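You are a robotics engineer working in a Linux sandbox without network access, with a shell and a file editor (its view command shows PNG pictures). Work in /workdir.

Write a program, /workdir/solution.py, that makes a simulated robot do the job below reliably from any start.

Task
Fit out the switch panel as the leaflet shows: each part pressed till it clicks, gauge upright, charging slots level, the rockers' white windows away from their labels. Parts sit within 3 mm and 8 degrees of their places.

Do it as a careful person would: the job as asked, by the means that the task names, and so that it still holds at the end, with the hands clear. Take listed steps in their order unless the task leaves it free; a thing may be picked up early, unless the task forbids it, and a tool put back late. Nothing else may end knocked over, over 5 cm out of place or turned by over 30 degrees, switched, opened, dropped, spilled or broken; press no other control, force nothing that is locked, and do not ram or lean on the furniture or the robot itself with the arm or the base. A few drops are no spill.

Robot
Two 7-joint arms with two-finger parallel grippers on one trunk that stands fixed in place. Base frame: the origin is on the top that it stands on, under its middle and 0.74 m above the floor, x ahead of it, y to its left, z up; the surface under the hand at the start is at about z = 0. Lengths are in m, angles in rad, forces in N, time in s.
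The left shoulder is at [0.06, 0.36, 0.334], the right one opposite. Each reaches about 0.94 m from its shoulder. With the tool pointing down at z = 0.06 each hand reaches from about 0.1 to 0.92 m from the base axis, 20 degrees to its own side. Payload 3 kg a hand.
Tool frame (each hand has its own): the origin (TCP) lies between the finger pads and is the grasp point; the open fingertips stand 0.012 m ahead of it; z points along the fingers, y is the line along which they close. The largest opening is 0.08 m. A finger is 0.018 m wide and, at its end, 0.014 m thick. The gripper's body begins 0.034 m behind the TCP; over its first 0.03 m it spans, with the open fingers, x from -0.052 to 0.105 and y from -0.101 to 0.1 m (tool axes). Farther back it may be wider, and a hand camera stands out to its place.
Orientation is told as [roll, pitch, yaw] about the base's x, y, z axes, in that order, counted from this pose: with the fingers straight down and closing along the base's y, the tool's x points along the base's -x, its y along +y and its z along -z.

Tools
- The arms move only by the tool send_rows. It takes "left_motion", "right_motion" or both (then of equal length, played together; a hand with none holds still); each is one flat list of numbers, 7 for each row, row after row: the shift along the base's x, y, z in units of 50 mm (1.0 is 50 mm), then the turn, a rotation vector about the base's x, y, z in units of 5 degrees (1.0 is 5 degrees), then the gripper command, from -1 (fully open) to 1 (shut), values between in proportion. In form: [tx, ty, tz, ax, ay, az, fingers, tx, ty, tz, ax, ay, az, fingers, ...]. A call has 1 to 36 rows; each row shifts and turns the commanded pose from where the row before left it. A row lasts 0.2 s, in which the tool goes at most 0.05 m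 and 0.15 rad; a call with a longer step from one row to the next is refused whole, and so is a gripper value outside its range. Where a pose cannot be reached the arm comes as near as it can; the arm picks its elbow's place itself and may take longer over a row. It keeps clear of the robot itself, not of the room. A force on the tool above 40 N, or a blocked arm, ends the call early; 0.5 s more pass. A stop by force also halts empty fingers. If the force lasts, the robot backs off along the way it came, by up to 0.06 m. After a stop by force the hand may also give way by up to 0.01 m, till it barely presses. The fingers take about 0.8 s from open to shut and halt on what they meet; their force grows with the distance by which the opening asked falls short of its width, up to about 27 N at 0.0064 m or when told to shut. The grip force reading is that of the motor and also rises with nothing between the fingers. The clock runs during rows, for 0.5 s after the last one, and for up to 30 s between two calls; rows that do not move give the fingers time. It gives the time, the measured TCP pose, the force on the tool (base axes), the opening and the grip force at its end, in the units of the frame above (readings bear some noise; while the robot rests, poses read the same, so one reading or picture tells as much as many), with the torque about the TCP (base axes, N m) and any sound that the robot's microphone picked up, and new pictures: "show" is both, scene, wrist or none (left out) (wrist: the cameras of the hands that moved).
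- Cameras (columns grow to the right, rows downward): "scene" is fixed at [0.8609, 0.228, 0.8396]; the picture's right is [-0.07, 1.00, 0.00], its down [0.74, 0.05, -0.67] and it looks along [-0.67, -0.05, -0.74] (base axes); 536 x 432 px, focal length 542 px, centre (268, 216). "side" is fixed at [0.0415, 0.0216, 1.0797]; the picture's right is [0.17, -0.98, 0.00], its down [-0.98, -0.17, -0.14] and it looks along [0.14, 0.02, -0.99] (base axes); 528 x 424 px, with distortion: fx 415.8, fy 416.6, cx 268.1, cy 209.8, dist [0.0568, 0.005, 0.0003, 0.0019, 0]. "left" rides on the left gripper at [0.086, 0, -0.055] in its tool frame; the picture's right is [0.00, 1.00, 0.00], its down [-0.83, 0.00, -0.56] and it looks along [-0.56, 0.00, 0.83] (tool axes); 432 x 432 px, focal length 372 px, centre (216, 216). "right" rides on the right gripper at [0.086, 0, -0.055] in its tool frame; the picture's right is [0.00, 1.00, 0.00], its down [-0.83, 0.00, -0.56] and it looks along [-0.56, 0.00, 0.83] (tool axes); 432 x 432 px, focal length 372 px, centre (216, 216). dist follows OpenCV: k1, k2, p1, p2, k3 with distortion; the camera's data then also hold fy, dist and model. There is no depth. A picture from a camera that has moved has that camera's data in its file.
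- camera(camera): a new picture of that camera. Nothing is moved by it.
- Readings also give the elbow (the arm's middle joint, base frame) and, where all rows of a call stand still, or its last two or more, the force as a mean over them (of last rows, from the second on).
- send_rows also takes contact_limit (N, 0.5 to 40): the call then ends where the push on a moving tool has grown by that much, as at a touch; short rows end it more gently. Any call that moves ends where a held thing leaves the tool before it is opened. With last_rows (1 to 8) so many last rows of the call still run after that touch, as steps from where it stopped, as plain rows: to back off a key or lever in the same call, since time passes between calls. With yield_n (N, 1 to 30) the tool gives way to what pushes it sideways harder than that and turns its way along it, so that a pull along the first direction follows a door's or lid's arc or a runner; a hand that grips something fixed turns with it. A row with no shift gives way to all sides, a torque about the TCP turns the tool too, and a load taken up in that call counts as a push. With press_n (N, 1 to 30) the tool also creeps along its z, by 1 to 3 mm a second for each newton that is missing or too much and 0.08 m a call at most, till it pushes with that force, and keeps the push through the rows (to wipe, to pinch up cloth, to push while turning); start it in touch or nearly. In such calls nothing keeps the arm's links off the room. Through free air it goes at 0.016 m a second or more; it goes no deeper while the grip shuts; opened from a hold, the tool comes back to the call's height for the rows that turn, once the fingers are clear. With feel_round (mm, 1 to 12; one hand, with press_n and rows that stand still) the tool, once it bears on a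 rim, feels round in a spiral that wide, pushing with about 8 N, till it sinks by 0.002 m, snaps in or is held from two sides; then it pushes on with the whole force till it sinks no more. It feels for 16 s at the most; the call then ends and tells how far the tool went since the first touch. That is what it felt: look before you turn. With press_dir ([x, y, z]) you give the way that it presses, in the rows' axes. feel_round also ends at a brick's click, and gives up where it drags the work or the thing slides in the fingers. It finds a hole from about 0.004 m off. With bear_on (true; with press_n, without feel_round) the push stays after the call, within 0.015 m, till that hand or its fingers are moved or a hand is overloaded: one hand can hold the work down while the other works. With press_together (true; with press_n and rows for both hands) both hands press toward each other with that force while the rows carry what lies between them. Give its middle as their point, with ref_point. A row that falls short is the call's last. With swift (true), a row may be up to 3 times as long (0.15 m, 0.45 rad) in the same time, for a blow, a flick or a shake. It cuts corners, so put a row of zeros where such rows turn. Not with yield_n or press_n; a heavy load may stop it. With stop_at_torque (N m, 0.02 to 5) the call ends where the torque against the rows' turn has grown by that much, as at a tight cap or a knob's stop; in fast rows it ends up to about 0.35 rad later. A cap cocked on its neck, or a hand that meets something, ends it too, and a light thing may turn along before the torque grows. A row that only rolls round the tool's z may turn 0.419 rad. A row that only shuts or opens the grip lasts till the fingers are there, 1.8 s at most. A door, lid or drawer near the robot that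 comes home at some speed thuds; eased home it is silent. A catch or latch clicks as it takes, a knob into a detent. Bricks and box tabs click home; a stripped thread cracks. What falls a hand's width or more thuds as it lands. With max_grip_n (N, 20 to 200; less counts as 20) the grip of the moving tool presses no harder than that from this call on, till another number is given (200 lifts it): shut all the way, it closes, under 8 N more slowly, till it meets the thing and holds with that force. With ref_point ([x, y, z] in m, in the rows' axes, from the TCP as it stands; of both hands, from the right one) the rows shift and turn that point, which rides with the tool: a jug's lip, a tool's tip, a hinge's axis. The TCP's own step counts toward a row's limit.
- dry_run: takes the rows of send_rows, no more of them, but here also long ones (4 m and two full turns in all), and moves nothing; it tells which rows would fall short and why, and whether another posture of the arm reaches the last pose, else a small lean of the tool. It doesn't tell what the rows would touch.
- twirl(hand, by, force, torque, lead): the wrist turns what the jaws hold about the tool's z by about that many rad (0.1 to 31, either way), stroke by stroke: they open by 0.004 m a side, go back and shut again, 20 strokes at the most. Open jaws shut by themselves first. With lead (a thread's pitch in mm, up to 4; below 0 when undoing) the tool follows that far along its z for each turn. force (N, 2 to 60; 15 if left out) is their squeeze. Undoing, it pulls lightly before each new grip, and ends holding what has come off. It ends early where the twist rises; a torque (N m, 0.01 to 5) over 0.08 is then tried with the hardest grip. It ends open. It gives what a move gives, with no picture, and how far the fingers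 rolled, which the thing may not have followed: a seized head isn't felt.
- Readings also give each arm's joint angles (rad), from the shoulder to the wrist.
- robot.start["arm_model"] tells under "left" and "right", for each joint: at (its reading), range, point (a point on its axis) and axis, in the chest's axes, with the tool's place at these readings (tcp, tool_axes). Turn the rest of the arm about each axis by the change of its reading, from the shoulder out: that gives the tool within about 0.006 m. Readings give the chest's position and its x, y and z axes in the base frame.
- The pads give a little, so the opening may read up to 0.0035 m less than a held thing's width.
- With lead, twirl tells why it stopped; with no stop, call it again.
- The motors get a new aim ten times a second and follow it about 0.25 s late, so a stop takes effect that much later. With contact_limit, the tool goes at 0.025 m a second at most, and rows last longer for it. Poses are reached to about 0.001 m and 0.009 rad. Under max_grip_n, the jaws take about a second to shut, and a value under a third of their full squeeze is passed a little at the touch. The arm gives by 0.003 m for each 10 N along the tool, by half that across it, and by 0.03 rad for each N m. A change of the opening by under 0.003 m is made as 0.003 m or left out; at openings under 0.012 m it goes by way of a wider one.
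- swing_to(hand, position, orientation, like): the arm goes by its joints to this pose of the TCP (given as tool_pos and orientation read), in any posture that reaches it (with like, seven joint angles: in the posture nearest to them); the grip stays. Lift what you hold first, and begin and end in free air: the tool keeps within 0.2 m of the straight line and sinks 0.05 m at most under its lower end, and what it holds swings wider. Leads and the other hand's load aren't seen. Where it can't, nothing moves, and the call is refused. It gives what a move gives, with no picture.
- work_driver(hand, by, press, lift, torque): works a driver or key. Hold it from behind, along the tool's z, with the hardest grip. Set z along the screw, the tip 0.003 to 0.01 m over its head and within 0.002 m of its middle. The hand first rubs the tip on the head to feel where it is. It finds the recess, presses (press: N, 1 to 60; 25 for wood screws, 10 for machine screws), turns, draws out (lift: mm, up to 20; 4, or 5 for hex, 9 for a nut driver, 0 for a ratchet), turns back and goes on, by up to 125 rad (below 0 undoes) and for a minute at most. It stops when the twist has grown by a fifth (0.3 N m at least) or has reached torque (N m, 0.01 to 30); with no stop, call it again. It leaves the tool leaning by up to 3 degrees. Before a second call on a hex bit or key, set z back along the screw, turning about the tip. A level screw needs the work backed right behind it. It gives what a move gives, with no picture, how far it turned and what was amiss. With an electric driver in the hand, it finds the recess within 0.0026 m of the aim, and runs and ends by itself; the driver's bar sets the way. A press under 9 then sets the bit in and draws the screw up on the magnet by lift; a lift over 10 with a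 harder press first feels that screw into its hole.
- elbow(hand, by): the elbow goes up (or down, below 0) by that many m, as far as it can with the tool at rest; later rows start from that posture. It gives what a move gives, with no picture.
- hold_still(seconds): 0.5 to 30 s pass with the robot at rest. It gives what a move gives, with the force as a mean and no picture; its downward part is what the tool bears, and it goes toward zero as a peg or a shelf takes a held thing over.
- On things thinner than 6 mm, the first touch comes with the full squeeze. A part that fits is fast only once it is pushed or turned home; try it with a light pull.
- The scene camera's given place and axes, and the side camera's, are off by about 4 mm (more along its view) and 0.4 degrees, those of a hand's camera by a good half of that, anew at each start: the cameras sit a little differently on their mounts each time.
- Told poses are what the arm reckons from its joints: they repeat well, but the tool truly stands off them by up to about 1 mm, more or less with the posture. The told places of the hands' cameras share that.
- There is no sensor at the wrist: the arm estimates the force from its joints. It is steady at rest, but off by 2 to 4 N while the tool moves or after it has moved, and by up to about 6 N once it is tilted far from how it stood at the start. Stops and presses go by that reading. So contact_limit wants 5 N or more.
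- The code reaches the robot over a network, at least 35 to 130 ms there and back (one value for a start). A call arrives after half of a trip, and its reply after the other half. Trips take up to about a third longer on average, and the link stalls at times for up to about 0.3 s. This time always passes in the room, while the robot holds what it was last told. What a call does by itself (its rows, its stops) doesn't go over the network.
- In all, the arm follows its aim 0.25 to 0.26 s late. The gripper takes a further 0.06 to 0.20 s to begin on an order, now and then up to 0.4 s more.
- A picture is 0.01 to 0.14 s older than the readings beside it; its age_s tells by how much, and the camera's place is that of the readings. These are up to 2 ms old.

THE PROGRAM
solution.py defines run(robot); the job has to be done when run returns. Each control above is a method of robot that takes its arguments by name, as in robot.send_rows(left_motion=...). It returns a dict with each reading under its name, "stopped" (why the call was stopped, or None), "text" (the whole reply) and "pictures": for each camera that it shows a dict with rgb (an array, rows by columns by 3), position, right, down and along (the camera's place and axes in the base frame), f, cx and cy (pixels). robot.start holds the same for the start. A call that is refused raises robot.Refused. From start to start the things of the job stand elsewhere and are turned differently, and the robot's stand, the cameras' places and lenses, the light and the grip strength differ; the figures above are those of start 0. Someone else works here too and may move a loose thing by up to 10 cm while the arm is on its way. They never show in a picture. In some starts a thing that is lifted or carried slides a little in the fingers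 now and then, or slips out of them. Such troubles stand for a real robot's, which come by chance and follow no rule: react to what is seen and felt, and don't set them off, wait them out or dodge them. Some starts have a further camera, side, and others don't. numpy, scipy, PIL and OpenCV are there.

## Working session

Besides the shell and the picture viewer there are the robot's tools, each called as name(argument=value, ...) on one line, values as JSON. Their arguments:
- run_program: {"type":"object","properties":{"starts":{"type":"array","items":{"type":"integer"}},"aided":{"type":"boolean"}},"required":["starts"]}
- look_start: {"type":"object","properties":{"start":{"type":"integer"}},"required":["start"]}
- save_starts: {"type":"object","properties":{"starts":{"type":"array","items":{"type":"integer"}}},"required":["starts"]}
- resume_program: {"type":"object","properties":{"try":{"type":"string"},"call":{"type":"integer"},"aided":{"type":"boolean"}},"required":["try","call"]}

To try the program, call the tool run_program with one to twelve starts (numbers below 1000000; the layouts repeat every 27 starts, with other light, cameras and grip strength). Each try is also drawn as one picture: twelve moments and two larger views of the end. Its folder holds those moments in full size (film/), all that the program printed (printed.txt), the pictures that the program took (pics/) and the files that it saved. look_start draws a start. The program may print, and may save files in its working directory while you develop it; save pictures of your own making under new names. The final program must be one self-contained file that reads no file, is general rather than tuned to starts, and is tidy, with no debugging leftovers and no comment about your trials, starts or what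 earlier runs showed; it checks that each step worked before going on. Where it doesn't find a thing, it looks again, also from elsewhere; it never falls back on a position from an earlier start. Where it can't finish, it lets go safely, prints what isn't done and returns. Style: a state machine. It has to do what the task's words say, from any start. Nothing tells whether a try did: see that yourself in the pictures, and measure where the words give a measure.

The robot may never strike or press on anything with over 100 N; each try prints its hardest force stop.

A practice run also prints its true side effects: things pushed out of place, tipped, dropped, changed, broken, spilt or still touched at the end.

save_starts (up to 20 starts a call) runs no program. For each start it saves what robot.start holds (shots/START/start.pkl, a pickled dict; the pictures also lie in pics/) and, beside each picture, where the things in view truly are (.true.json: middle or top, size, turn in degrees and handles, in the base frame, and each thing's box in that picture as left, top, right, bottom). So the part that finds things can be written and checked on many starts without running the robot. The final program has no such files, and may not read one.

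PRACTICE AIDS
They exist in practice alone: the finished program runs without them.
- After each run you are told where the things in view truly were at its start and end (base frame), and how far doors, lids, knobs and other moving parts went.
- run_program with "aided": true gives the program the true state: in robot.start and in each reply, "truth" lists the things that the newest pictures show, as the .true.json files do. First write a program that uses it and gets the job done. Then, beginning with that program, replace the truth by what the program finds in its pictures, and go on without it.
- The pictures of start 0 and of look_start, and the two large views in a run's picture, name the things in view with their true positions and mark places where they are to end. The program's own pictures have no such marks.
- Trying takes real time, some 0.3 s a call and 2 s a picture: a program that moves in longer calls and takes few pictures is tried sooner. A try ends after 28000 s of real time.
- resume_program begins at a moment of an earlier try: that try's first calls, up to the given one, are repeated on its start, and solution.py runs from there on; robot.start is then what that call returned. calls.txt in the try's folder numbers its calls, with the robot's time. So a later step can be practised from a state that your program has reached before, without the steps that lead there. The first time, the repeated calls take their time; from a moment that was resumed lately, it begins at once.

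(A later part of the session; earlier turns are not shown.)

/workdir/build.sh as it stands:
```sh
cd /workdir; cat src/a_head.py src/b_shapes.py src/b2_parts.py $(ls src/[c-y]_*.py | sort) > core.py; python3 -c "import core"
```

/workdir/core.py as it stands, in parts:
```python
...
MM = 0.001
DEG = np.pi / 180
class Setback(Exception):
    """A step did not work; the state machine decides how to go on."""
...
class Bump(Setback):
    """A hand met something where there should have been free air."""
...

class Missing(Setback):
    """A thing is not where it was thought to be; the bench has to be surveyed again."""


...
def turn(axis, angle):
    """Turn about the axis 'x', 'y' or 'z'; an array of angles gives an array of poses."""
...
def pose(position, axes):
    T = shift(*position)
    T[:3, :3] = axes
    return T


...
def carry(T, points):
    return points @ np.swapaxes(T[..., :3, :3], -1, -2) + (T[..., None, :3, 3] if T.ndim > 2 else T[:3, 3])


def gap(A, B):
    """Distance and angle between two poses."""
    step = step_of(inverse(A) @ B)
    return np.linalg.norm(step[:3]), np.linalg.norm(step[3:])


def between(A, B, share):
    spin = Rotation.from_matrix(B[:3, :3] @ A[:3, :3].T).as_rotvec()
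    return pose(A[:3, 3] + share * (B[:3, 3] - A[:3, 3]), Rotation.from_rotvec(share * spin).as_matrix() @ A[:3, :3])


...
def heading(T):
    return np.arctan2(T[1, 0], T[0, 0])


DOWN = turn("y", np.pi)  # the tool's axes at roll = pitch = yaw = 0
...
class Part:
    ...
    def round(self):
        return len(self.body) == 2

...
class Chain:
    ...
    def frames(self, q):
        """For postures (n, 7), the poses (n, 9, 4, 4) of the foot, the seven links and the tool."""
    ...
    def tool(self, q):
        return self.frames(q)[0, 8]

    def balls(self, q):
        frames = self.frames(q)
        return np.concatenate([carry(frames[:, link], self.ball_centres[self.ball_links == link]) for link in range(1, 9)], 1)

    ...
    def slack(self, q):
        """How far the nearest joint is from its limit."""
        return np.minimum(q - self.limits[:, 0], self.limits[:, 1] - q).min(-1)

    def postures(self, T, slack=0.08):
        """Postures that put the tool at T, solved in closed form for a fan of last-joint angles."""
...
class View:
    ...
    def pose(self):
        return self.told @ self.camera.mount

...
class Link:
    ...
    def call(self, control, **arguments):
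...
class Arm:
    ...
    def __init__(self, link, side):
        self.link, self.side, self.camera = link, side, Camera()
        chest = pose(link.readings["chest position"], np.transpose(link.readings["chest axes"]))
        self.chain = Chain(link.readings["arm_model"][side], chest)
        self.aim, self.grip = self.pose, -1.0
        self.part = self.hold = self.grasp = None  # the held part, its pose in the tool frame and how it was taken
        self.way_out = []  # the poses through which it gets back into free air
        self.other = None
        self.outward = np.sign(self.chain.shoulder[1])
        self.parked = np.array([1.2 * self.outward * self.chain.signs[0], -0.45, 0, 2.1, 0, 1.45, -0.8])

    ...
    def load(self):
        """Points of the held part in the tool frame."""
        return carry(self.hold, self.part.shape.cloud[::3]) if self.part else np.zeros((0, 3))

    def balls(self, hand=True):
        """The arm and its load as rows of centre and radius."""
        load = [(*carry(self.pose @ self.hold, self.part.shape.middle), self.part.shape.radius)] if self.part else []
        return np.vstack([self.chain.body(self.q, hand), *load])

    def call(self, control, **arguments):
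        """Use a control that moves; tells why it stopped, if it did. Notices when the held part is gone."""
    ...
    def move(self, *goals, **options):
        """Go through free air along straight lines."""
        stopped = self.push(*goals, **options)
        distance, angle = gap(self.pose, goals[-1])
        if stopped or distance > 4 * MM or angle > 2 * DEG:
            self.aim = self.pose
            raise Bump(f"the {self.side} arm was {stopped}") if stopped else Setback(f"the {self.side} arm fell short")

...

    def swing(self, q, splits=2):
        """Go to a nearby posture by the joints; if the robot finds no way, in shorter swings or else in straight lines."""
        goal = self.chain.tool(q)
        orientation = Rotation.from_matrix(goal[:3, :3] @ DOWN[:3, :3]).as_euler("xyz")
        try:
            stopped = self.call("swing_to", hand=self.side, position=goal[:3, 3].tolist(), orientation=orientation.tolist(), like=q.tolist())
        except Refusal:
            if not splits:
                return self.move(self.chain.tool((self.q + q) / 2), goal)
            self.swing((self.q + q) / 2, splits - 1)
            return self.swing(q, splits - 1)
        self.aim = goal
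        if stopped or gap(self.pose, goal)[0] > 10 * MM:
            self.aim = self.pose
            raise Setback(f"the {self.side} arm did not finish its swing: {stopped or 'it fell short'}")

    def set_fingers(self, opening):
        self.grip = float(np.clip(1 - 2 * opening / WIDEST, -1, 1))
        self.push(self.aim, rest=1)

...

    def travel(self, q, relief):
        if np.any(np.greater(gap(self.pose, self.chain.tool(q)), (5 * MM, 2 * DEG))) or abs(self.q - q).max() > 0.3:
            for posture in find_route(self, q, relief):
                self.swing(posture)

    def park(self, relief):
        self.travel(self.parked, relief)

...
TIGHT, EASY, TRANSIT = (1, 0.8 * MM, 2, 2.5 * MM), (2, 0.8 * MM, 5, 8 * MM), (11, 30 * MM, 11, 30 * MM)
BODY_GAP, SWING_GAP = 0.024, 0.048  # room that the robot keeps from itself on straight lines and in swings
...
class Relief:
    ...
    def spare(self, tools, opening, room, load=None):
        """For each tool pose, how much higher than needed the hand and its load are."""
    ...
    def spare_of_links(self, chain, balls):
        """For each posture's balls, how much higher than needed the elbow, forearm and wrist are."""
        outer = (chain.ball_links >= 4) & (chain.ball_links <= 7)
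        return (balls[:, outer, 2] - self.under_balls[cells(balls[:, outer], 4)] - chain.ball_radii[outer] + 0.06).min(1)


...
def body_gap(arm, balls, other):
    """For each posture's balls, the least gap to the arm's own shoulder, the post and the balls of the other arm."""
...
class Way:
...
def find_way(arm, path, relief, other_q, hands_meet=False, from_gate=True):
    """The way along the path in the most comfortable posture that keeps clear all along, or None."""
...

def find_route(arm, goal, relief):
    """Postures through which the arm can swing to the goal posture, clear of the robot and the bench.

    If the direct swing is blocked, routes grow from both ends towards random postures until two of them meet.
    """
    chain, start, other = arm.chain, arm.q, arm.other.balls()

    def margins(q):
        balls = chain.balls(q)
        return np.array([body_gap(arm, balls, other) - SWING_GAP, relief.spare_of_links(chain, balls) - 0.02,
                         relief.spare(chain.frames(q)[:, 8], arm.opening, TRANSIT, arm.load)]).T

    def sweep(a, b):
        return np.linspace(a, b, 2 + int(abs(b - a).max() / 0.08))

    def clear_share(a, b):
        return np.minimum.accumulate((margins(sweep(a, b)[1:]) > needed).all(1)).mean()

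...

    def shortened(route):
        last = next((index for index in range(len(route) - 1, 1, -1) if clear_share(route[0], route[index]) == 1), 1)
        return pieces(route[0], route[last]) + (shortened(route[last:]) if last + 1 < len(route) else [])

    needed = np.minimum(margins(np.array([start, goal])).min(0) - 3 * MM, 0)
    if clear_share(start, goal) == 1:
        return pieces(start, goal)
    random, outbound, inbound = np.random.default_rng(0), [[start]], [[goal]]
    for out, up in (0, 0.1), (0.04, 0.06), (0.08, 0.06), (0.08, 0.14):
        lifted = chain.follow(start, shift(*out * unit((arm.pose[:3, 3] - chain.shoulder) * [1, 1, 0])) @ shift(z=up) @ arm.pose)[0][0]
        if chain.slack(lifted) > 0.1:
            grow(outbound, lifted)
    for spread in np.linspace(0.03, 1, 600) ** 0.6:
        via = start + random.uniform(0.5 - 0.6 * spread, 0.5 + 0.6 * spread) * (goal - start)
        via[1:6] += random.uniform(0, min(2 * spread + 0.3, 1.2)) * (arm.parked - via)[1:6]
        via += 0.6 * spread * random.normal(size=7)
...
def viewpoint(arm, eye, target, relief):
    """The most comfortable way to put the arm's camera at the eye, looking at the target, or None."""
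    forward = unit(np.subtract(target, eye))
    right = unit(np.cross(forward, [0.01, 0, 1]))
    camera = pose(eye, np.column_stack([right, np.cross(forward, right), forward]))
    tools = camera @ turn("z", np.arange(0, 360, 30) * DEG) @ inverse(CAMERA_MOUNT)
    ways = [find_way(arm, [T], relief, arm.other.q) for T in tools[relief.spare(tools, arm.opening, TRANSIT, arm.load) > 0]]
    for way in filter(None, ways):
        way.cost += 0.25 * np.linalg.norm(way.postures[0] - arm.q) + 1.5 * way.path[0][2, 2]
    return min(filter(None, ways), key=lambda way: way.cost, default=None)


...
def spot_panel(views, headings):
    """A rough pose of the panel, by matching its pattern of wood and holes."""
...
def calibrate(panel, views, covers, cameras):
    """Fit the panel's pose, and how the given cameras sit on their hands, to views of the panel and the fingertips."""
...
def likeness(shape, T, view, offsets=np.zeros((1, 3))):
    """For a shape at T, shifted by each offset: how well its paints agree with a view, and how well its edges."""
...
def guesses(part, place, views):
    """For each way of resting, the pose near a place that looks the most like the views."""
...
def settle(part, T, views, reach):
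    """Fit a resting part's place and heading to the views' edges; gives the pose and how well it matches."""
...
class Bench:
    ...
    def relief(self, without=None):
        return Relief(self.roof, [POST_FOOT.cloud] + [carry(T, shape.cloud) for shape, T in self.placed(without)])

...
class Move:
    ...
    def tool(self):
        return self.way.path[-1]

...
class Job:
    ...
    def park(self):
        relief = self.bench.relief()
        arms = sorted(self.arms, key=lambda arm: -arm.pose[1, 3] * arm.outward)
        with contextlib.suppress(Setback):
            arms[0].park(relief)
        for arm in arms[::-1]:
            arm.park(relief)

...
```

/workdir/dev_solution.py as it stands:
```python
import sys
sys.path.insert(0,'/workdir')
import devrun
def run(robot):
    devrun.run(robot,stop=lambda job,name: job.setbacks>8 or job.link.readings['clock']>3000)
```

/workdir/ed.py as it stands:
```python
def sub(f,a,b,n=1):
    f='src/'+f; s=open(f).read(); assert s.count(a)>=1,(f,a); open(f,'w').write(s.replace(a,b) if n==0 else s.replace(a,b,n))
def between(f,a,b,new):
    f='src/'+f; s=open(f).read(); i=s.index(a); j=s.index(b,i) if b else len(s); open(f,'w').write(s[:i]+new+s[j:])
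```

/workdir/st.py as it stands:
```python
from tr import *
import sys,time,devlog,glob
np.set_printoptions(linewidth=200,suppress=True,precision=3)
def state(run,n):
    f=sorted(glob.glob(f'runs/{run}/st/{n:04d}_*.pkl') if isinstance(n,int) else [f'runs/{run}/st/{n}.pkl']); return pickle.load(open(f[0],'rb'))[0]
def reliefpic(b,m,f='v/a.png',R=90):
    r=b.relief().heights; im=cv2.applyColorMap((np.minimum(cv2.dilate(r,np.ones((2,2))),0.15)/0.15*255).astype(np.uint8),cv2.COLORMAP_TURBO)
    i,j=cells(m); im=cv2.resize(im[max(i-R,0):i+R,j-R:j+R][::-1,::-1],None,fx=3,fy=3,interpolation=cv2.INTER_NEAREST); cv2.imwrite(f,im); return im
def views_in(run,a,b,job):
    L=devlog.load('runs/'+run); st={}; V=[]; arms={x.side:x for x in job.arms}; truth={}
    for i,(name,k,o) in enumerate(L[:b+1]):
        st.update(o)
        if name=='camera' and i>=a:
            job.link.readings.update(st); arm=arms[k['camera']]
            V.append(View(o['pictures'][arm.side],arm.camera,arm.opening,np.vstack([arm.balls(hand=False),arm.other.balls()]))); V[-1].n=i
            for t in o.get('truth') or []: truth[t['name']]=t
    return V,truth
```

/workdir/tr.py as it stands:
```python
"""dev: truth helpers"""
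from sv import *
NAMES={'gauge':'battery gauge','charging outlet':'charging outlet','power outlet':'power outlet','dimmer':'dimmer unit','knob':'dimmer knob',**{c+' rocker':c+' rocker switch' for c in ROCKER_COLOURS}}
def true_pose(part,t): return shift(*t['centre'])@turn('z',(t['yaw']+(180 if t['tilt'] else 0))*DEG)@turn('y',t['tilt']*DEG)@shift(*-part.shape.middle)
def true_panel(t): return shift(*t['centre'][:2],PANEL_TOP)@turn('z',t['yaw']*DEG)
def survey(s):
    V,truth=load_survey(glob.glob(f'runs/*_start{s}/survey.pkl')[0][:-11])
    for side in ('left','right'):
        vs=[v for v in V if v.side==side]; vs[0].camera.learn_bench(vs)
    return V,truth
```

```bash
cd /workdir && export OPENBLAS_NUM_THREADS=1 && cat > t84.py <<'E'
from st import *
run=sys.argv[1]; a,b=int(sys.argv[2]),int(sys.argv[3])
L=devlog.load('runs/'+run); st={}
job=pickle.load(open(sorted(glob.glob(f'runs/{run}/st/*'))[0],'rb'))[0]; arms={x.side:x for x in job.arms}
print(arms['left'].chain.limits.T)
for i,(name,k,o) in enumerate(L[:b+1]):
    st.update(o)
    if i>=a and name in('swing_to','send_rows'):
        h=k.get('hand') or ('left' if 'left_motion' in k else 'right')
        print(i,name[:5],h[0],'like',np.round(k.get('like',[0]),2),'REF' if 'refused' in o else np.round(st[h+'_joint angles'],2),np.round(st[h+'_tool_pos'],3),np.round(st[h+'_orientation'],2))
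E
python t84.py 032_start79 515 545; grep -n "^5[0-4][0-9] " runs/032_start79/trace.txt
```

```text
[[-2.862 -1.728 -2.862  0.105 -2.862 -0.576 -3.648]
 [ 2.862  1.728  2.862  3.037  2.862  3.124  2.077]]
515 send_ r like [0] [ 1.14  0.76  0.15  1.59 -0.22  0.93 -0.43] [0.27  0.276 0.081] [0.   0.14 1.83]
518 send_ r like [0] [ 1.14  0.76  0.15  1.6  -0.22  0.92 -0.43] [0.27  0.276 0.081] [0.   0.14 1.83]
519 send_ r like [0] [ 1.14  0.79  0.15  1.59 -0.23  0.9  -0.42] [0.269 0.277 0.064] [0.   0.14 1.83]
520 send_ r like [0] [ 1.15  0.88  0.14  1.56 -0.25  0.84 -0.41] [0.269 0.277 0.021] [0.   0.14 1.83]
521 send_ r like [0] [ 1.15  0.88  0.14  1.56 -0.25  0.84 -0.41] [0.269 0.277 0.022] [0.   0.14 1.83]
522 send_ r like [0] [ 1.13  0.71  0.17  1.6  -0.22  0.97 -0.43] [0.269 0.276 0.111] [0.   0.14 1.83]
523 swing l like [-0.21 -0.4   0.01  1.6   0.01  1.45 -0.8 ] REF [0.327 0.076 0.946] [ 0.78 -0.6  -1.86]
524 swing l like [ 0.29 -0.37  0.01  1.34  0.01  1.45 -0.8 ] [ 0.3  -0.37  0.01  1.34  0.    1.46 -0.8 ] [0.474 0.227 0.844] [ 0.55 -0.47 -1.25]
525 swing l like [-0.21 -0.4   0.01  1.6   0.01  1.45 -0.8 ] REF [0.474 0.227 0.844] [ 0.55 -0.47 -1.25]
526 swing l like [ 0.05 -0.38  0.01  1.47  0.01  1.46 -0.8 ] [ 0.06 -0.39 -0.    1.47  0.    1.45 -0.8 ] [0.508 0.334 0.789] [ 0.46 -0.41 -0.95]
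527 swing l like [-0.21 -0.4   0.01  1.6   0.01  1.45 -0.8 ] REF [0.508 0.334 0.789] [ 0.46 -0.41 -0.95]
528 send_ l like [0] [-0.04 -0.4  -0.1   1.59 -0.06  1.46 -0.75] [0.508 0.448 0.733] [ 0.36 -0.34 -0.66]
529 swing l like [-1.2  -0.45  0.    2.1   0.    1.45 -0.8 ] REF [0.508 0.448 0.733] [ 0.36 -0.34 -0.66]
530 swing l like [-0.62 -0.42 -0.05  1.85 -0.03  1.46 -0.78] REF [0.508 0.448 0.733] [ 0.36 -0.34 -0.66]
531 swing l like [-0.33 -0.41 -0.08  1.72 -0.05  1.46 -0.77] REF [0.508 0.448 0.733] [ 0.36 -0.34 -0.66]
532 send_ l like [0] [-0.04 -0.43 -0.27  1.71 -0.16  1.47 -0.68] [0.473 0.556 0.676] [ 0.27 -0.26 -0.39]
533 swing l like [-0.62 -0.42 -0.05  1.85 -0.03  1.46 -0.78] REF [0.473 0.556 0.676] [ 0.27 -0.26 -0.39]
534 send_ l like [0] [-0.04 -0.49 -0.45  1.84 -0.27  1.49 -0.59] [0.408 0.648 0.617] [ 0.19 -0.18 -0.13]
535 swing l like [-1.2  -0.45  0.    2.1   0.    1.45 -0.8 ] REF [0.408 0.648 0.617] [ 0.19 -0.18 -0.13]
536 swing l like [-0.62 -0.47 -0.23  1.97 -0.13  1.47 -0.69] REF [0.408 0.648 0.617] [ 0.19 -0.18 -0.13]
537 send_ l like [0] [-0.06 -0.59 -0.59  1.95 -0.38  1.54 -0.48] [0.318 0.71  0.568] [ 0.13 -0.1   0.12]
538 swing l like [-1.2  -0.45  0.    2.1   0.    1.45 -0.8 ] REF [0.318 0.71  0.568] [ 0.13 -0.1   0.12]
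539 send_ l like [0] [-0.1  -0.72 -0.76  2.07 -0.48  1.59 -0.35] [0.213 0.754 0.503] [ 0.03 -0.03  0.4 ]
540 swing r like [ 0.7   0.02  0.04  2.72 -0.11  0.53 -0.34] [ 0.74  0.02  0.01  2.72 -0.1   0.53 -0.35] [ 0.337 -0.108  0.111] [0.   0.14 1.19]
542 send_ r like [0] [ 0.73  0.12  0.01  2.72 -0.13  0.44 -0.32] [ 0.337 -0.107  0.081] [0.   0.14 1.18]
543 send_ r like [0] [ 0.74  0.26 -0.    2.69 -0.17  0.32 -0.29] [ 0.337 -0.108  0.041] [0.   0.14 1.18]
544 send_ r like [0] [ 0.71  0.32  0.01  2.68 -0.22  0.27 -0.24] [ 0.337 -0.108  0.022] [0.   0.14 1.18]
545 send_ r like [0] [ 0.71  0.32  0.01  2.68 -0.22  0.27 -0.24] [ 0.337 -0.108  0.022] [0.   0.14 1.18]
165:505 t=798/777 check [red rocker]
168:507 t=800/779 choose [red rocker]
169:507 t=800/780 approach [green rocker] right rough 1.0
170:515 t=814/788 inspect [green rocker]
172:516 t=814/789 pick [green rocker] right rough 1.0
173:522 t=822/794 decide [green rocker]
174:522 t=822/794 lay_down [green rocker]
```

```bash
cd /workdir && export OPENBLAS_NUM_THREADS=1 && cat > t85.py <<'E'
from st import *
for r in sorted(glob.glob('runs/*/log.pkl'))[int(sys.argv[1]):]:
    L=devlog.load(r[:-8]); st={}; n=0; last=-9
    for i,(name,k,o) in enumerate(L):
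        if name=='swing_to':
            n+=1
            if 'refused' in o:
                h=k['hand']
                if i-last>3: print(r[5:-8],i,h[0],np.round(st[h+'_joint angles'],2),'->',np.round(k['like'],2),np.round(k['position'],2),np.round(k['orientation'],2),o['refused'][:40])
                last=i
        st.update({a:b for a,b in o.items() if a!='pictures'})
    del L
E
python t85.py 8
```

```text
019_start34 1042 l [ 0.63 -0.6  -0.39  2.81 -1.98 -0.39 -0.57] -> [ 1.02 -0.19 -0.21  2.51 -0.99  0.4  -0.29] [ 0.42 -0.02  0.3 ] [ 0.65  0.04 -1.93] it found no way there; nothing moved
019_start36 701 l [ 0.65 -0.36 -0.82  2.78 -0.84  0.85  1.07] -> [ 1.47 -0.45 -1.24  2.91 -1.17  0.59  1.84] [0.36 0.23 0.13] [-0.   -0.17  0.53] it found no way there; nothing moved
019_start37 73 l [ 0.25  0.31  0.52  1.54 -0.45  1.33  0.3 ] -> [ 0.7   1.2   1.04  1.08 -0.83  1.27  0.66] [ 0.28 -0.38  0.16] [-0.15  0.05 -0.9 ] it found no way there; nothing moved
022_start37 584 r [ 1.21  0.02 -0.16  2.32  1.03  0.29 -2.37] -> [ 1.52 -0.53 -0.36  2.81  1.97 -0.25 -1.98] [ 0.3  -0.07  0.27] [ 0.   -0.71  1.05] it found no way there; nothing moved
022_start53 206 r [ 0.38 -0.44 -0.01  2.27 -0.01  1.07  0.02] -> [ 0.19 -1.06 -0.1   2.15  0.03  1.4   0.19] [ 0.32 -0.35  0.7 ] [ 0.28 -0.61 -0.16] it found no way there; nothing moved
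023_start27 504 l [ 0.12 -0.52 -0.02  2.42  0.08  0.9  -0.92] -> [ 0.17 -1.05 -0.14  2.1   0.18  1.41 -1.05] [0.32 0.34 0.72] [ 0.5  -0.57 -1.3 ] it found no way there; nothing moved
023_start27 671 l [-0.46 -0.4  -0.02  1.6  -0.    1.45 -0.8 ] -> [-1.2  -0.45  0.    2.1   0.    1.45 -0.8 ] [0.21 0.75 0.5 ] [ 0.03 -0.03  0.4 ] it found no way there; nothing moved
023_start30 169 r [-1.08  0.48 -0.86  2.32 -2.29 -0.48 -0.78] -> [-1.03  0.12 -0.54  2.28 -1.54  0.03 -0.74] [ 0.14 -0.95  0.26] [-0.57  0.54  0.56] it found no way there; nothing moved
023_start48 841 l [ 0.32  0.01  0.86  2.26 -0.14  1.   -0.55] -> [-0.48  0.68  1.79  2.71 -0.94  0.87 -1.34] [ 0.11 -0.02  0.17] [-0.   -0.    2.85] it found no way there; nothing moved
023_start53 78 r [-0.94  0.24  0.15  2.65 -2.58 -0.47 -2.59] -> [-1.64 -0.34  0.75  2.63 -1.33  0.21 -2.11] [ 0.38 -0.73  0.28] [0.68 0.54 2.71] it found no way there; nothing moved
023_start53 488 r [ 0.75 -0.35  0.    1.09  0.    1.46 -0.8 ] -> [-0.23 -0.4   0.    1.6   0.    1.45 -0.8 ] [ 0.51 -0.46  0.73] [-0.36 -0.33  0.64] it found no way there; nothing moved
027_start40 57 l [ 1.38 -0.85 -1.34  2.82  0.9   0.61 -2.25] -> [ 2.35 -0.53 -1.22  2.73  2.09 -0.32 -2.69] [0.24 0.07 0.16] [ 0.   -0.47 -1.58] it found no way there; nothing moved
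028_start30 558 r [ 0.15 -0.56  0.86  2.58 -1.7  -0.24 -2.52] -> [ 0.59 -0.58  0.24  2.65 -0.79 -0.03 -2.36] [0.34 0.04 0.48] [ 0.26  1.06 -2.11] it found no way there; nothing moved
028_start31 909 l [ 0.51 -0.35  0.    1.1  -0.    1.45 -0.8 ] -> [-0.35 -0.4   0.    1.6  -0.    1.45 -0.8 ] [0.49 0.51 0.73] [ 0.37 -0.33 -0.52] it found no way there; nothing moved
028_start32 153 r [ 0.08 -0.35  0.    1.1   0.    1.46 -0.8 ] -> [-0.56 -0.4   0.    1.6   0.    1.45 -0.8 ] [ 0.45 -0.6   0.73] [-0.36 -0.33  0.3 ] it found no way there; nothing moved
028_start43 336 r [ 0.3  -0.35  0.    1.1   0.    1.45 -0.8 ] -> [-0.45 -0.4   0.    1.6   0.    1.45 -0.8 ] [ 0.47 -0.56  0.73] [-0.37 -0.34  0.41] it found no way there; nothing moved
028_start44 413 l [ 0.57 -0.35  0.    1.1   0.    1.45 -0.8 ] -> [-0.31 -0.4   0.    1.6   0.    1.45 -0.8 ] [0.49 0.5  0.73] [ 0.37 -0.34 -0.55] it found no way there; nothing moved
028_start44 538 r [ 0.7  -0.34 -0.09  2.57 -1.21  0.46  1.3 ] -> [ 0.81 -0.42 -0.35  2.85 -1.87 -0.25  1.36] [ 0.3  -0.07  0.27] [-0.   -0.72  1.05] it found no way there; nothing moved
032_start104 400 l [ 1.32 -0.9   0.57  1.93 -0.79  1.23 -0.09] -> [ 0.69 -1.19  0.78  1.9   0.06  0.86 -0.36] [-0.18 -0.03  0.79] [ 1.42 -0.54 -2.49] it found no way there; nothing moved
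032_start62 882 r [ 1.41 -0.8  -0.29  2.83  2.32 -0.36 -2.4 ] -> [ 1.33 -0.59 -0.17  2.76  1.73 -0.13 -1.48] [ 0.32 -0.02  0.36] [ 0.36 -0.89  0.65] it found no way there; nothing moved
032_start62 1049 l [ 0.53 -0.42  0.03  2.76 -1.15  0.01  0.69] -> [ 0.76 -0.35 -0.25  2.74 -2.05 -0.28  1.6 ] [0.31 0.06 0.27] [ 0.   -0.69 -1.05] it found no way there; nothing moved
032_start62 1364 l [-0.15 -0.4  -0.01  1.61  0.    1.44 -0.8 ] -> [-1.2  -0.45  0.    2.1   0.    1.45 -0.8 ] [0.21 0.75 0.5 ] [ 0.03 -0.03  0.4 ] it found no way there; nothing moved
032_start79 523 l [ 0.79 -0.35  0.01  1.09  0.01  1.46 -0.8 ] -> [-0.21 -0.4   0.01  1.6   0.01  1.45 -0.8 ] [0.51 0.45 0.73] [ 0.36 -0.34 -0.67] it found no way there; nothing moved
```

```bash
cd /workdir && cat > solution.py <<'E'
import sys,os,pickle,glob
os.environ['OPENBLAS_NUM_THREADS']='1'
sys.path.insert(0,'/workdir')
from core import *
def run(robot):
    np.set_printoptions(precision=2,suppress=True,linewidth=200)
    job=pickle.load(open(sorted(glob.glob('/workdir/runs/032_start77/st/*_choose.pkl'))[0],'rb'))[0]
    job.link.robot=robot; job.link.readings.update(robot.start)
    L,R=job.arms
    for a in L,R: a.aim=a.pose; print(a.side,a.q,a.pose[:3,3])
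    rel=job.bench.relief()
    print('gap',body_gap(L,L.chain.balls(L.q),R.balls()),'slack',L.chain.slack(L.q))
    route=find_route(L,L.parked,rel)
    for q in route: print('route',q,L.chain.tool(q)[:3,3])
    def sw(q,like=True):
        goal=L.chain.tool(q); o=Rotation.from_matrix(goal[:3,:3]@DOWN[:3,:3]).as_euler('xyz')
        try:
            job.link.call('swing_to',hand='left',position=goal[:3,3].tolist(),orientation=o.tolist(),**({'like':q.tolist()} if like else {})); print('ok ',q,like,'->',L.q); return True
        except Refusal as e: print('ref',q,like,str(e)[20:70]); return False
    q0=L.q
    for s in 1,0.5,0.1:
        if sw(q0+s*(route[0]-q0)): sw(q0)
    for j in range(6):
        for d in 0.25,-0.25:
            q=q0.copy(); q[j]+=d
            print(round(body_gap(L,L.chain.balls(q),R.balls())[0],3),end=' ')
            if sw(q): sw(q0)
    sw(L.parked); sw(L.parked,False)
E
```

```text
(no output)
```

resume_program(try="031_start77", call=395, aided=true)

```text
start 77: the program ran to its end; ended at 669 s after 21 calls; force stops 0; side effects: none; picture: runs/033_start77/film.png
truly, at the start (base frame, m): switch panel middle [0.27, 0.085, 0.026], turned -90.0 degrees; battery gauge middle [0.178, -0.135, 0.02], turned 96.0 degrees; charging outlet middle [0.42, -0.001, 0.021], turned -169.0 degrees; power outlet middle [0.216, -0.21, 0.015], turned -177.0 degrees; dimmer unit middle [0.43, -0.136, 0.016], turned 168.0 degrees; dimmer knob middle [0.457, 0.067, 0.01], turned 76.0 degrees; yellow rocker switch middle [0.398, 0.098, 0.012], turned -83.0 degrees; blue rocker switch middle [0.264, 0.361, 0.012], turned 81.0 degrees; green rocker switch middle [0.414, 0.226, 0.012], turned -24.0 degrees; red rocker switch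 middle [0.13, -0.017, 0.012], turned 39.0 degrees; heat gun switch middle [0.867, -0.024, 0.219], turned to -24.0 degrees (shut -24.0, open 24.0); leaflet middle [0.591, 0.101, 0.133], turned -90.0 degrees; bench rag middle [0.9, -0.157, 0.162], its own corners [[1.0, -0.188, 0.161], [1.0, -0.187, 0.163], [0.803, -0.186, 0.163], [0.801, -0.186, 0.161]], 66% lying open; red hose tail middle [0.381, 0.54, 0.031], turned -90.0 degrees; strainer bowl middle [0.3, 0.455, 0.028], turned -90.0 degrees; heat gun middle [0.892, 0.043, 0.193], turned 82.0 degrees
truly, at the end (base frame, m): switch panel middle [0.27, 0.086, 0.026], turned -90.0 degrees; battery gauge middle [0.306, 0.172, 0.043], turned -90.0 degrees; charging outlet middle [0.306, 0.101, 0.042], turned -87.0 degrees; power outlet middle [0.216, -0.21, 0.015], turned -177.0 degrees; dimmer unit middle [0.43, -0.136, 0.016], turned 168.0 degrees; dimmer knob middle [0.457, 0.067, 0.01], turned 76.0 degrees; yellow rocker switch middle [0.398, 0.098, 0.012], turned -83.0 degrees; blue rocker switch middle [0.264, 0.361, 0.012], turned 81.0 degrees; green rocker switch middle [0.414, 0.226, 0.012], turned -24.0 degrees; red rocker switch middle [0.13, -0.017, 0.012], turned 39.0 degrees
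truly, parts that move: heat gun switch turns from -24 (shut) to 24 (open) degrees: -24 at the start, -24 to -24 on the way, -24 at the end
left [-0.42 -1.35  0.69  1.31  1.33  2.1   0.1 ] [-0.11 -0.19  0.61]
right [-1.13 -0.45 -0.05  2.1  -0.03  1.45 -0.78] [ 0.21 -0.75  0.5 ]
gap [0.06] slack 0.3788800000000001
route [-0.49 -0.9   0.35  1.48  0.79  1.67 -0.11] [0.26 0.1  0.87]
route [-0.56 -0.45 -0.    1.64  0.25  1.24 -0.31] [0.47 0.57 0.78]
route [-1.2  -0.45  0.    2.1   0.    1.45 -0.8 ] [0.21 0.75 0.5 ]
ref [-0.49 -0.9   0.35  1.48  0.79  1.67 -0.11] True : it found no way there; nothing moved
ref [-0.46 -1.12  0.52  1.39  1.06  1.89 -0.  ] True : it found no way there; nothing moved
ref [-0.43 -1.3   0.66  1.33  1.27  2.06  0.08] True : it found no way there; nothing moved
0.06 ok  [-0.17 -1.35  0.69  1.31  1.33  2.1   0.1 ] True -> [ 0.35 -0.64  1.31  1.4   0.38  1.57  0.48]
ref [-0.42 -1.35  0.69  1.31  1.33  2.1   0.1 ] True : it found no way there; nothing moved
-0.03 ref [-0.67 -1.35  0.69  1.31  1.33  2.1   0.1 ] True : it found no way there; nothing moved
0.047 ref [-0.42 -1.1   0.69  1.31  1.33  2.1   0.1 ] True : it found no way there; nothing moved
0.06 ok  [-0.42 -1.6   0.69  1.31  1.33  2.1   0.1 ] True -> [-0.03 -0.89  1.45  1.39  0.41  1.58  0.46]
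ref [-0.42 -1.35  0.69  1.31  1.33  2.1   0.1 ] True : it found no way there; nothing moved
0.037 ok  [-0.42 -1.35  0.94  1.31  1.33  2.1   0.1 ] True -> [-0.21 -0.93  1.36  1.36  0.81  1.76  0.26]
ref [-0.42 -1.35  0.69  1.31  1.33  2.1   0.1 ] True : it found no way there; nothing moved
0.059 ref [-0.42 -1.35  0.44  1.31  1.33  2.1   0.1 ] True : it found no way there; nothing moved
0.036 ref [-0.42 -1.35  0.69  1.56  1.33  2.1   0.1 ] True : it found no way there; nothing moved
0.06 ok  [-0.42 -1.35  0.69  1.06  1.33  2.1   0.1 ] True -> [-0.18 -1.07  1.14  1.1   0.81  1.83  0.23]
ref [-0.42 -1.35  0.69  1.31  1.33  2.1   0.1 ] True : it found no way there; nothing moved
0.06 ref [-0.42 -1.35  0.69  1.31  1.58  2.1   0.1 ] True : it found no way there; nothing moved
0.055 ref [-0.42 -1.35  0.69  1.31  1.08  2.1   0.1 ] True : it found no way there; nothing moved
0.054 ref [-0.42 -1.35  0.69  1.31  1.33  2.35  0.1 ] True : it found no way there; nothing moved
0.047 ref [-0.42 -1.35  0.69  1.31  1.33  1.85  0.1 ] True : it found no way there; nothing moved
ok  [-1.2  -0.45  0.    2.1   0.    1.45 -0.8 ] True -> [-1.15 -0.45 -0.04  2.1  -0.02  1.45 -0.78]
ok  [-1.2  -0.45  0.    2.1   0.    1.45 -0.8 ] False -> [-1.11 -0.45 -0.07  2.1  -0.03  1.45 -0.76]
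```

```bash
cd /workdir && export OPENBLAS_NUM_THREADS=1 && cp dev_solution.py solution.py && python - <<'E'
from ed import *
sub('a_head.py','''class Missing(Setback):''','''class Stall(Setback):
    """An arm did not get where it was sent, though it met nothing."""


class Missing(Setback):''')
sub('f_room.py','''def find_route(arm, goal, relief):''','''def swing_margins(arm, q, relief):
    """For each posture, the room that it has to spare for a swing: from the robot, from the space behind its post and from the bench."""
    chain, balls = arm.chain, arm.chain.balls(q)
    outer = balls[:, chain.ball_links >= 5]
    return np.array([body_gap(arm, balls, arm.other.balls()) - SWING_GAP, np.maximum(outer[..., 0] - 0.08, outer[..., 1] * arm.outward - 0.25).min(1),
                     relief.spare_of_links(chain, balls) - 0.02, relief.spare(chain.frames(q)[:, 8], arm.opening, TRANSIT, arm.load)]).T


def sweep(a, b):
    return np.linspace(a, b, 2 + int(abs(b - a).max() / 0.08))


def find_route(arm, goal, relief):''')
between('f_room.py','''    chain, start, other = arm.chain, arm.q, arm.other.balls()''','''    def clear_share(a, b):''','''    chain, start, margins = arm.chain, arm.q, functools.partial(swing_margins, arm, relief=relief)

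''')
sub('f_room.py','''    ways = [find_way(arm, [T], relief, arm.other.q) for T in tools[relief.spare(tools, arm.opening, TRANSIT, arm.load) > 0]]
    for way in filter(None, ways):
        way.cost += 0.25 * np.linalg.norm(way.postures[0] - arm.q) + 1.5 * way.path[0][2, 2]
    return min(filter(None, ways), key=lambda way: way.cost, default=None)
''','''    ways = [find_way(arm, [T], relief, arm.other.q) for T in tools[relief.spare(tools, arm.opening, TRANSIT, arm.load) > 0]]
    ways = [way for way in ways if way and swing_margins(arm, way.postures[0][None], relief).min() > -0.02]
    return min(ways, key=lambda way: way.cost + 0.25 * np.linalg.norm(way.postures[0] - arm.q) + 1.5 * way.path[0][2, 2], default=None)
''')
sub('e_motion.py','''if stopped else Setback(f"the {self.side} arm fell short")''','''if stopped else Stall(f"the {self.side} arm fell short")''')
between('e_motion.py','''    def swing(self, q, splits=2):''','''    def set_fingers''','''    def swing(self, q):
        """Go to a nearby posture by the joints."""
        goal = self.chain.tool(q)
        orientation = Rotation.from_matrix(goal[:3, :3] @ DOWN[:3, :3]).as_euler("xyz")
        stopped = self.call("swing_to", hand=self.side, position=goal[:3, 3].tolist(), orientation=orientation.tolist(), like=q.tolist())
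        self.aim = goal
        if stopped or gap(self.pose, goal)[0] > 10 * MM:
            self.aim = self.pose
            raise Bump(f"the {self.side} arm's swing was {stopped}") if stopped else Stall(f"the {self.side} arm's swing fell short")

    def swing_somehow(self, q, splits=2):
        """Swing; if the robot finds no way, go in shorter swings or else in straight lines."""
        try:
            self.swing(q)
        except Refusal:
            if not splits:
                return self.move(self.chain.tool((self.q + q) / 2), self.chain.tool(q))
            self.swing_somehow((self.q + q) / 2, splits - 1)
            self.swing_somehow(q, splits - 1)

    def work_free(self, relief):
        """Try short swings through clear room, in random directions, until the robot makes one."""
        needed = np.minimum(swing_margins(self, self.q[None], relief) - 3 * MM, 0)
        for q in self.q + 0.15 * (self.parked - self.q) + 0.2 * self.random.normal(size=(60, 7)):
            if self.chain.slack(q) > 0.1 and (swing_margins(self, sweep(self.q, q), relief) > needed).all():
                with contextlib.suppress(Refusal):
                    return self.swing(q)

''')
between('e_motion.py','''    def travel(self, q, relief):''','''    def park(self''','''    def travel(self, q, relief, retries=3):
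        """Go to a posture along a clear route; an arm that stalls on it works itself free and takes a new route."""
        try:
            if np.any(np.greater(gap(self.pose, self.chain.tool(q)), (5 * MM, 2 * DEG))) or abs(self.q - q).max() > 0.3:
                for posture in find_route(self, q, relief):
                    self.swing_somehow(posture)
        except Stall:
            if not retries:
                raise
            self.work_free(relief)
            self.travel(q, relief, retries - 1)

''')
sub('e_motion.py','''        self.other = None
''','''        self.other, self.random = None, np.random.default_rng(0)
''')
sub('f_room.py','''    random, outbound, inbound = np.random.default_rng(0), [[start]], [[goal]]''','''    random, outbound, inbound = arm.random, [[start]], [[goal]]''')
E
sh build.sh; sed -n '/^def swing_margins/,/^def viewpoint/p' core.py; grep -n "\.swing(" core.py
```

```text
def swing_margins(arm, q, relief):
    """For each posture, the room that it has to spare for a swing: from the robot, from the space behind its post and from the bench."""
    chain, balls = arm.chain, arm.chain.balls(q)
    outer = balls[:, chain.ball_links >= 5]
    return np.array([body_gap(arm, balls, arm.other.balls()) - SWING_GAP, np.maximum(outer[..., 0] - 0.08, outer[..., 1] * arm.outward - 0.25).min(1),
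                     relief.spare_of_links(chain, balls) - 0.02, relief.spare(chain.frames(q)[:, 8], arm.opening, TRANSIT, arm.load)]).T


def sweep(a, b):
    return np.linspace(a, b, 2 + int(abs(b - a).max() / 0.08))


def find_route(arm, goal, relief):
    """Postures through which the arm can swing to the goal posture, clear of the robot and the bench.

    If the direct swing is blocked, routes grow from both ends towards random postures until two of them meet.
    """
    chain, start, margins = arm.chain, arm.q, functools.partial(swing_margins, arm, relief=relief)

    def clear_share(a, b):
        return np.minimum.accumulate((margins(sweep(a, b)[1:]) > needed).all(1)).mean()

    def grow(routes, via):
        route = min(routes, key=lambda route: np.linalg.norm(route[-1] - via) + 0.3 * len(route))
        share = clear_share(route[-1], via)
        if share > 0.2:
            routes.append(route + [route[-1] + (share if share == 1 else 0.7 * share) * (via - route[-1])])
        return share == 1

    def pieces(a, b):
        places = chain.frames(sweep(a, b))[:, 8, :3, 3]
        bulge = np.linalg.norm(places - np.linspace(places[0], places[-1], len(places)), axis=1).max()
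        if abs(b - a).max() < 1.3 and bulge < 0.08 and places[:, 2].min() > min(places[0, 2], places[-1, 2]) - 0.03:
            return [b]
        return pieces(a, (a + b) / 2) + pieces((a + b) / 2, b)

    def shortened(route):
        last = next((index for index in range(len(route) - 1, 1, -1) if clear_share(route[0], route[index]) == 1), 1)
        return pieces(route[0], route[last]) + (shortened(route[last:]) if last + 1 < len(route) else [])

    needed = np.minimum(margins(np.array([start, goal])).min(0) - 3 * MM, 0)
    if clear_share(start, goal) == 1:
        return pieces(start, goal)
    random, outbound, inbound = arm.random, [[start]], [[goal]]
    for out, up in (0, 0.1), (0.04, 0.06), (0.08, 0.06), (0.08, 0.14):
        lifted = chain.follow(start, shift(*out * unit((arm.pose[:3, 3] - chain.shoulder) * [1, 1, 0])) @ shift(z=up) @ arm.pose)[0][0]
        if chain.slack(lifted) > 0.1:
            grow(outbound, lifted)
    for spread in np.linspace(0.03, 1, 600) ** 0.6:
        via = start + random.uniform(0.5 - 0.6 * spread, 0.5 + 0.6 * spread) * (goal - start)
        via[1:6] += random.uniform(0, min(2 * spread + 0.3, 1.2)) * (arm.parked - via)[1:6]
        via += 0.6 * spread * random.normal(size=7)
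        if chain.slack(via) > 0.15 and margins(via[None]).min() > 0.01 and all([grow(outbound, via), grow(inbound, via)]):
            return shortened(outbound[-1] + inbound[-1][-2::-1])
    raise Refusal(f"no clear route for the {arm.side} arm")


def viewpoint(arm, eye, target, relief):
842:            self.swing(q)
855:                    return self.swing(q)
```

```bash
cd /workdir && grep -n -B7 -A4 "no room to lay\|not in sight" runs/032_start62/trace.txt | cut -c1-150 | tail -24; echo; grep -n -B5 -A1 "not in sight\|not where" runs/032_start77/trace.txt | cut -c1-150;  echo; grep -n -B5 -A8 "no room" runs/032_start79/trace.txt | cut -c1-150
```

```text
388-      fit yellow m 0.61 moved [ 1.1  0.5 -1.4] [ 0.7 -0.1  0.8] truth-err [-1.2 14.3  0.7] tilt 39/43 yaw 91/90.0
389-      fit yellow m 0.55 moved [ 1.8 -0.1 -1.9] [-0.3 -1.9 -0.4] truth-err [-1.2 17.   1. ] tilt 37/43 yaw 92/90.0
390-      fit yellow m 0.54 moved [ 1.7 -0.  -1.8] [-0.8 -2.2 -0.4] truth-err [-1.2 16.9  1. ] tilt 37/43 yaw 92/90.0
391-   !! the right fingers found 43 mm, not the yellow rocker
392-1462 t=2260/2044 recover [yellow rocker]
393-1464 t=2264/2048 decide [yellow rocker]
394-1464 t=2264/2048 lay_down [yellow rocker]
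395:   !! there is no room to lay the yellow rocker down
396-1464 t=2264/2048 recover [yellow rocker]
397-1464 t=2264/2048 survey [yellow rocker]
398-1554 t=2391/2165 choose [yellow rocker]
399:   !! the yellow rocker is not in sight
400-1554 t=2391/2165 recover [yellow rocker]
401-1554 t=2391/2165 survey [yellow rocker]
402-1636 t=2512/2244 choose [yellow rocker]
403-1636 t=2512/2245 approach [yellow rocker] left rough 6.3

20-181 t=319/288 survey [gauge]
21-271 t=456/405 choose [gauge]
22-271 t=456/406 approach [gauge] right head 2.6
23-277 t=494/424 inspect [gauge]
24-      fit gauge m 0.54 moved [-0.9 -0.1 -0.4] [-0.2 -0.1 -1.2] truth-err [-0.9  1.3 -0.8] tilt 0/0 yaw 117/119.0
25:   !! the gauge is not where it was
26-278 t=494/425 recover [gauge]
27-279 t=496/426 survey [gauge]
28-371 t=628/538 choose [gauge]
29-371 t=628/539 approach [gauge] right head 2.6
30-377 t=666/557 inspect [gauge]
31-      fit gauge m 0.54 moved [-0.4 -0.6 -0.5] [-0.2 -0.1 -0.5] truth-err [-0.6  1.2 -0.8] tilt 0/0 yaw 118/119.0
32:   !! the gauge is not where it was
33-378 t=666/558 recover [gauge]
--
244-      fit blue r m 0.61 moved [-1.8 -1.5 -0.2] [-0.3  0.4  0.7] truth-err [-2.4 -0.6  0.1] tilt 84/84 yaw 79/81.0
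245-1110 t=1793/1539 pick [blue rocker] right rough 1.6
246-1116 t=1804/1547 decide [blue rocker]
247-1116 t=1804/1547 lay_down [blue rocker]
248-1130 t=1824/1569 choose [blue rocker]
249:   !! the blue rocker is not in sight
250-1130 t=1824/1569 recover [blue rocker]

75-229 t=389/401 press [power outlet]
76-238 t=397/409 check [power outlet]
77-      fit panel m 1.00 moved [ 0.2 -0.2  2.5] [-0.4  0.  -0. ] truth-err [1.4 1.3 2.3] tilt 0/0 yaw 172/172.0
78-      fit power  m 0.86 moved [-0.4  0.2 -0.8] [0.4 0.1 0. ] truth-err [1.1 0.8 1. ] tilt 0/0 yaw -173/-69.0
79-240 t=399/411 choose [power outlet]
80:   !! there is no room to pick the dimmer
81-240 t=399/412 recover [dimmer]
82-240 t=399/412 survey [dimmer]
83-321 t=510/510 choose [dimmer]
84-321 t=510/515 approach [dimmer] left body 13.6
85-328 t=550/536 inspect [dimmer]
86-      fit dimmer m 0.89 moved [ 0.2  0.8 -0.6] [ 0.4  0.  -0. ] truth-err [ 0.1  0.2 -0.2] tilt 76/76 yaw 103/-77.0
87-329 t=550/538 pick [dimmer] left body 13.6
88-335 t=560/544 decide [dimmer]
```

```bash
cd /workdir && export OPENBLAS_NUM_THREADS=1 && cat > t86.py <<'E'
from st import *
job=state('032_start77','1130_choose'); V,truth=views_in('032_start77',1120,1130,job); p=job.part
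print(truth.get('blue rocker switch',{}).get('centre'),p.last_place,len(V))
im=cv2.imread('runs/032_start77/fit/0278_inspect_gau.jpg')
cv2.imwrite('v/a.png',np.hstack([cv2.resize(im,(600,600),interpolation=cv2.INTER_AREA)]+[cv2.resize(v.rgb[:,:,::-1],(600,600)) for v in V]))
E
python t86.py
```

```text
[0.4, -0.157, 0.012] [ 0.402 -0.15   0.   ] 2
```

View /workdir/v/a.png

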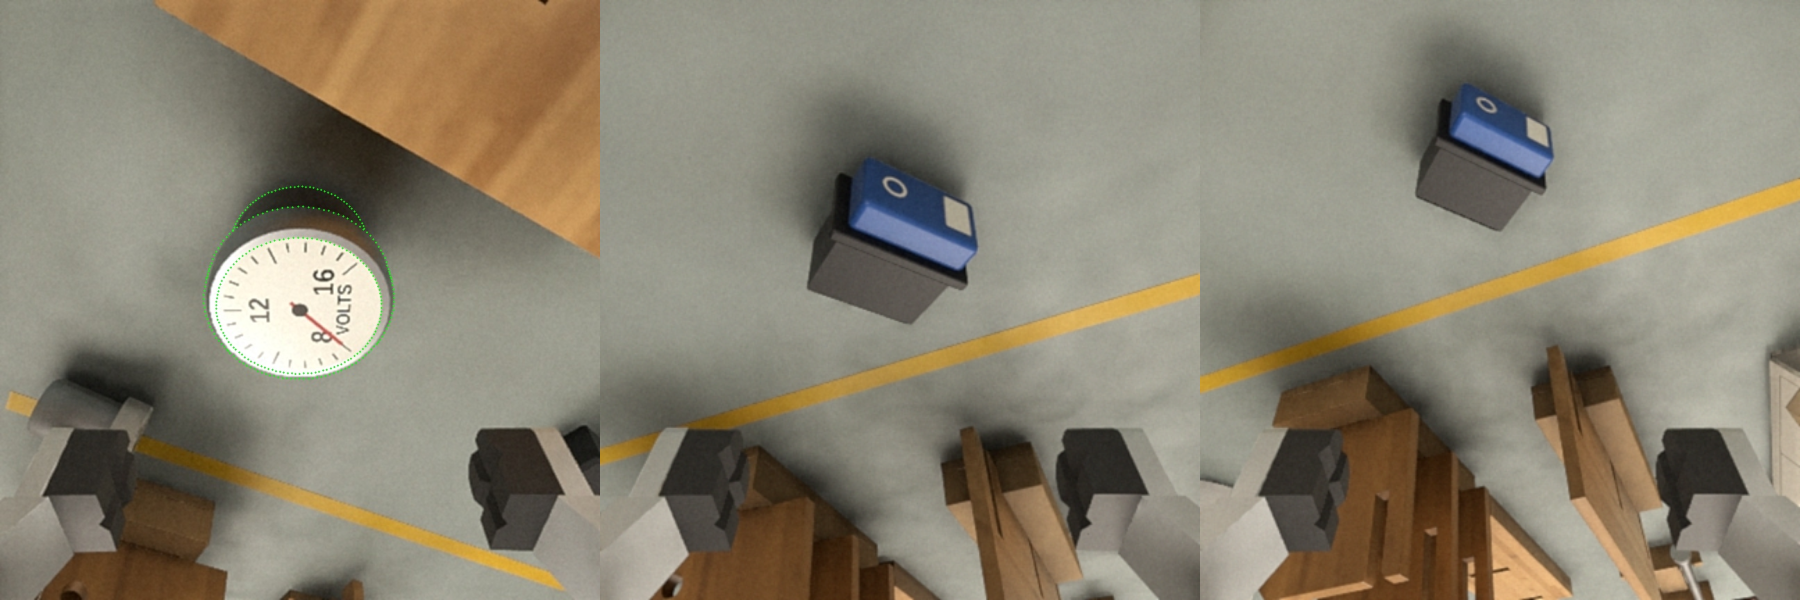

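```bash
cd /workdir && export OPENBLAS_NUM_THREADS=1 && cat > t86.py <<'E'
from st import *
run='032_start77'
f=sorted(glob.glob(f'runs/{run}/st/*_choose.pkl'))[0]
job=state(run,'1130_choose'); V,truth=views_in(run,1120,1130,job); p=job.part; t=truth['blue rocker switch']; print(t['centre'],t['yaw'],t['tilt'])
def test():
    place=p.last_place
    places = [place, *(place + 0.035 * turn("z", np.arange(0, 360, 60) * DEG)[:, :3, 0])]
    likeliest = sorted((guess for near in places for guess in guesses(p, near, V)), key=lambda guess: -guess[0])[:8]
    for sc,T in likeliest[:5]:
        R,m=settle(p,T,V,6); print(round(sc,2),round(m,2),carry(R,p.shape.middle)-t['centre'],heading(R)/DEG,np.arccos(R[2,2])/DEG,[np.round(likeness(p.shape,R,v),2).ravel() for v in V])
test()
S,_=views_in(run,0,int(f.split('/')[-1][:4]),job); cams=[a.camera for a in job.arms]
for c in cams: c.mount=np.eye(4)
calibrate(spot_panel(S,heading(job.bench.panel)+np.arange(-3,4,3)*DEG),S,[],cams)
test()
E
python t86.py
```

```text
[0.4, -0.157, 0.012] -141.0 84
0.22 0.29 [-0.001  0.004  0.   ] 47.17849890758381 84.5 [array([0.7 , 0.31]), array([0.67, 0.35])]
0.12 0.2 [-0.002  0.015  0.009] 131.1501710128092 82.5 [array([0.58, 0.09]), array([0.66, 0.18])]
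0.11 0.12 [-0.007 -0.003  0.009] -138.8420854324819 180.0 [array([0.42, 0.16]), array([0.51, 0.18])]
0.11 0.13 [-0.008 -0.007  0.009] -135.45481881818785 180.0 [array([0.42, 0.22]), array([0.47, 0.29])]
0.09 0.15 [0.003 0.023 0.009] 133.32151287381103 82.5 [array([0.53, 0.19]), array([0.39, 0.1 ])]
0.22 0.57 [-0.001  0.001  0.   ] 38.862313022447495 84.5 [array([0.79, 0.55]), array([0.77, 0.59])]
0.12 0.24 [-0.001  0.016  0.009] 130.95453487942166 82.5 [array([0.66, 0.15]), array([0.63, 0.26])]
0.11 0.14 [-0.007 -0.003  0.009] -140.37967123963062 180.0 [array([0.43, 0.16]), array([0.52, 0.18])]
0.11 0.22 [0.002 0.018 0.009] 125.40254420568064 82.5 [array([0.62, 0.14]), array([0.62, 0.18])]
0.11 0.12 [-0.008 -0.007  0.009] -131.57293955335246 180.0 [array([0.43, 0.22]), array([0.49, 0.28])]
```

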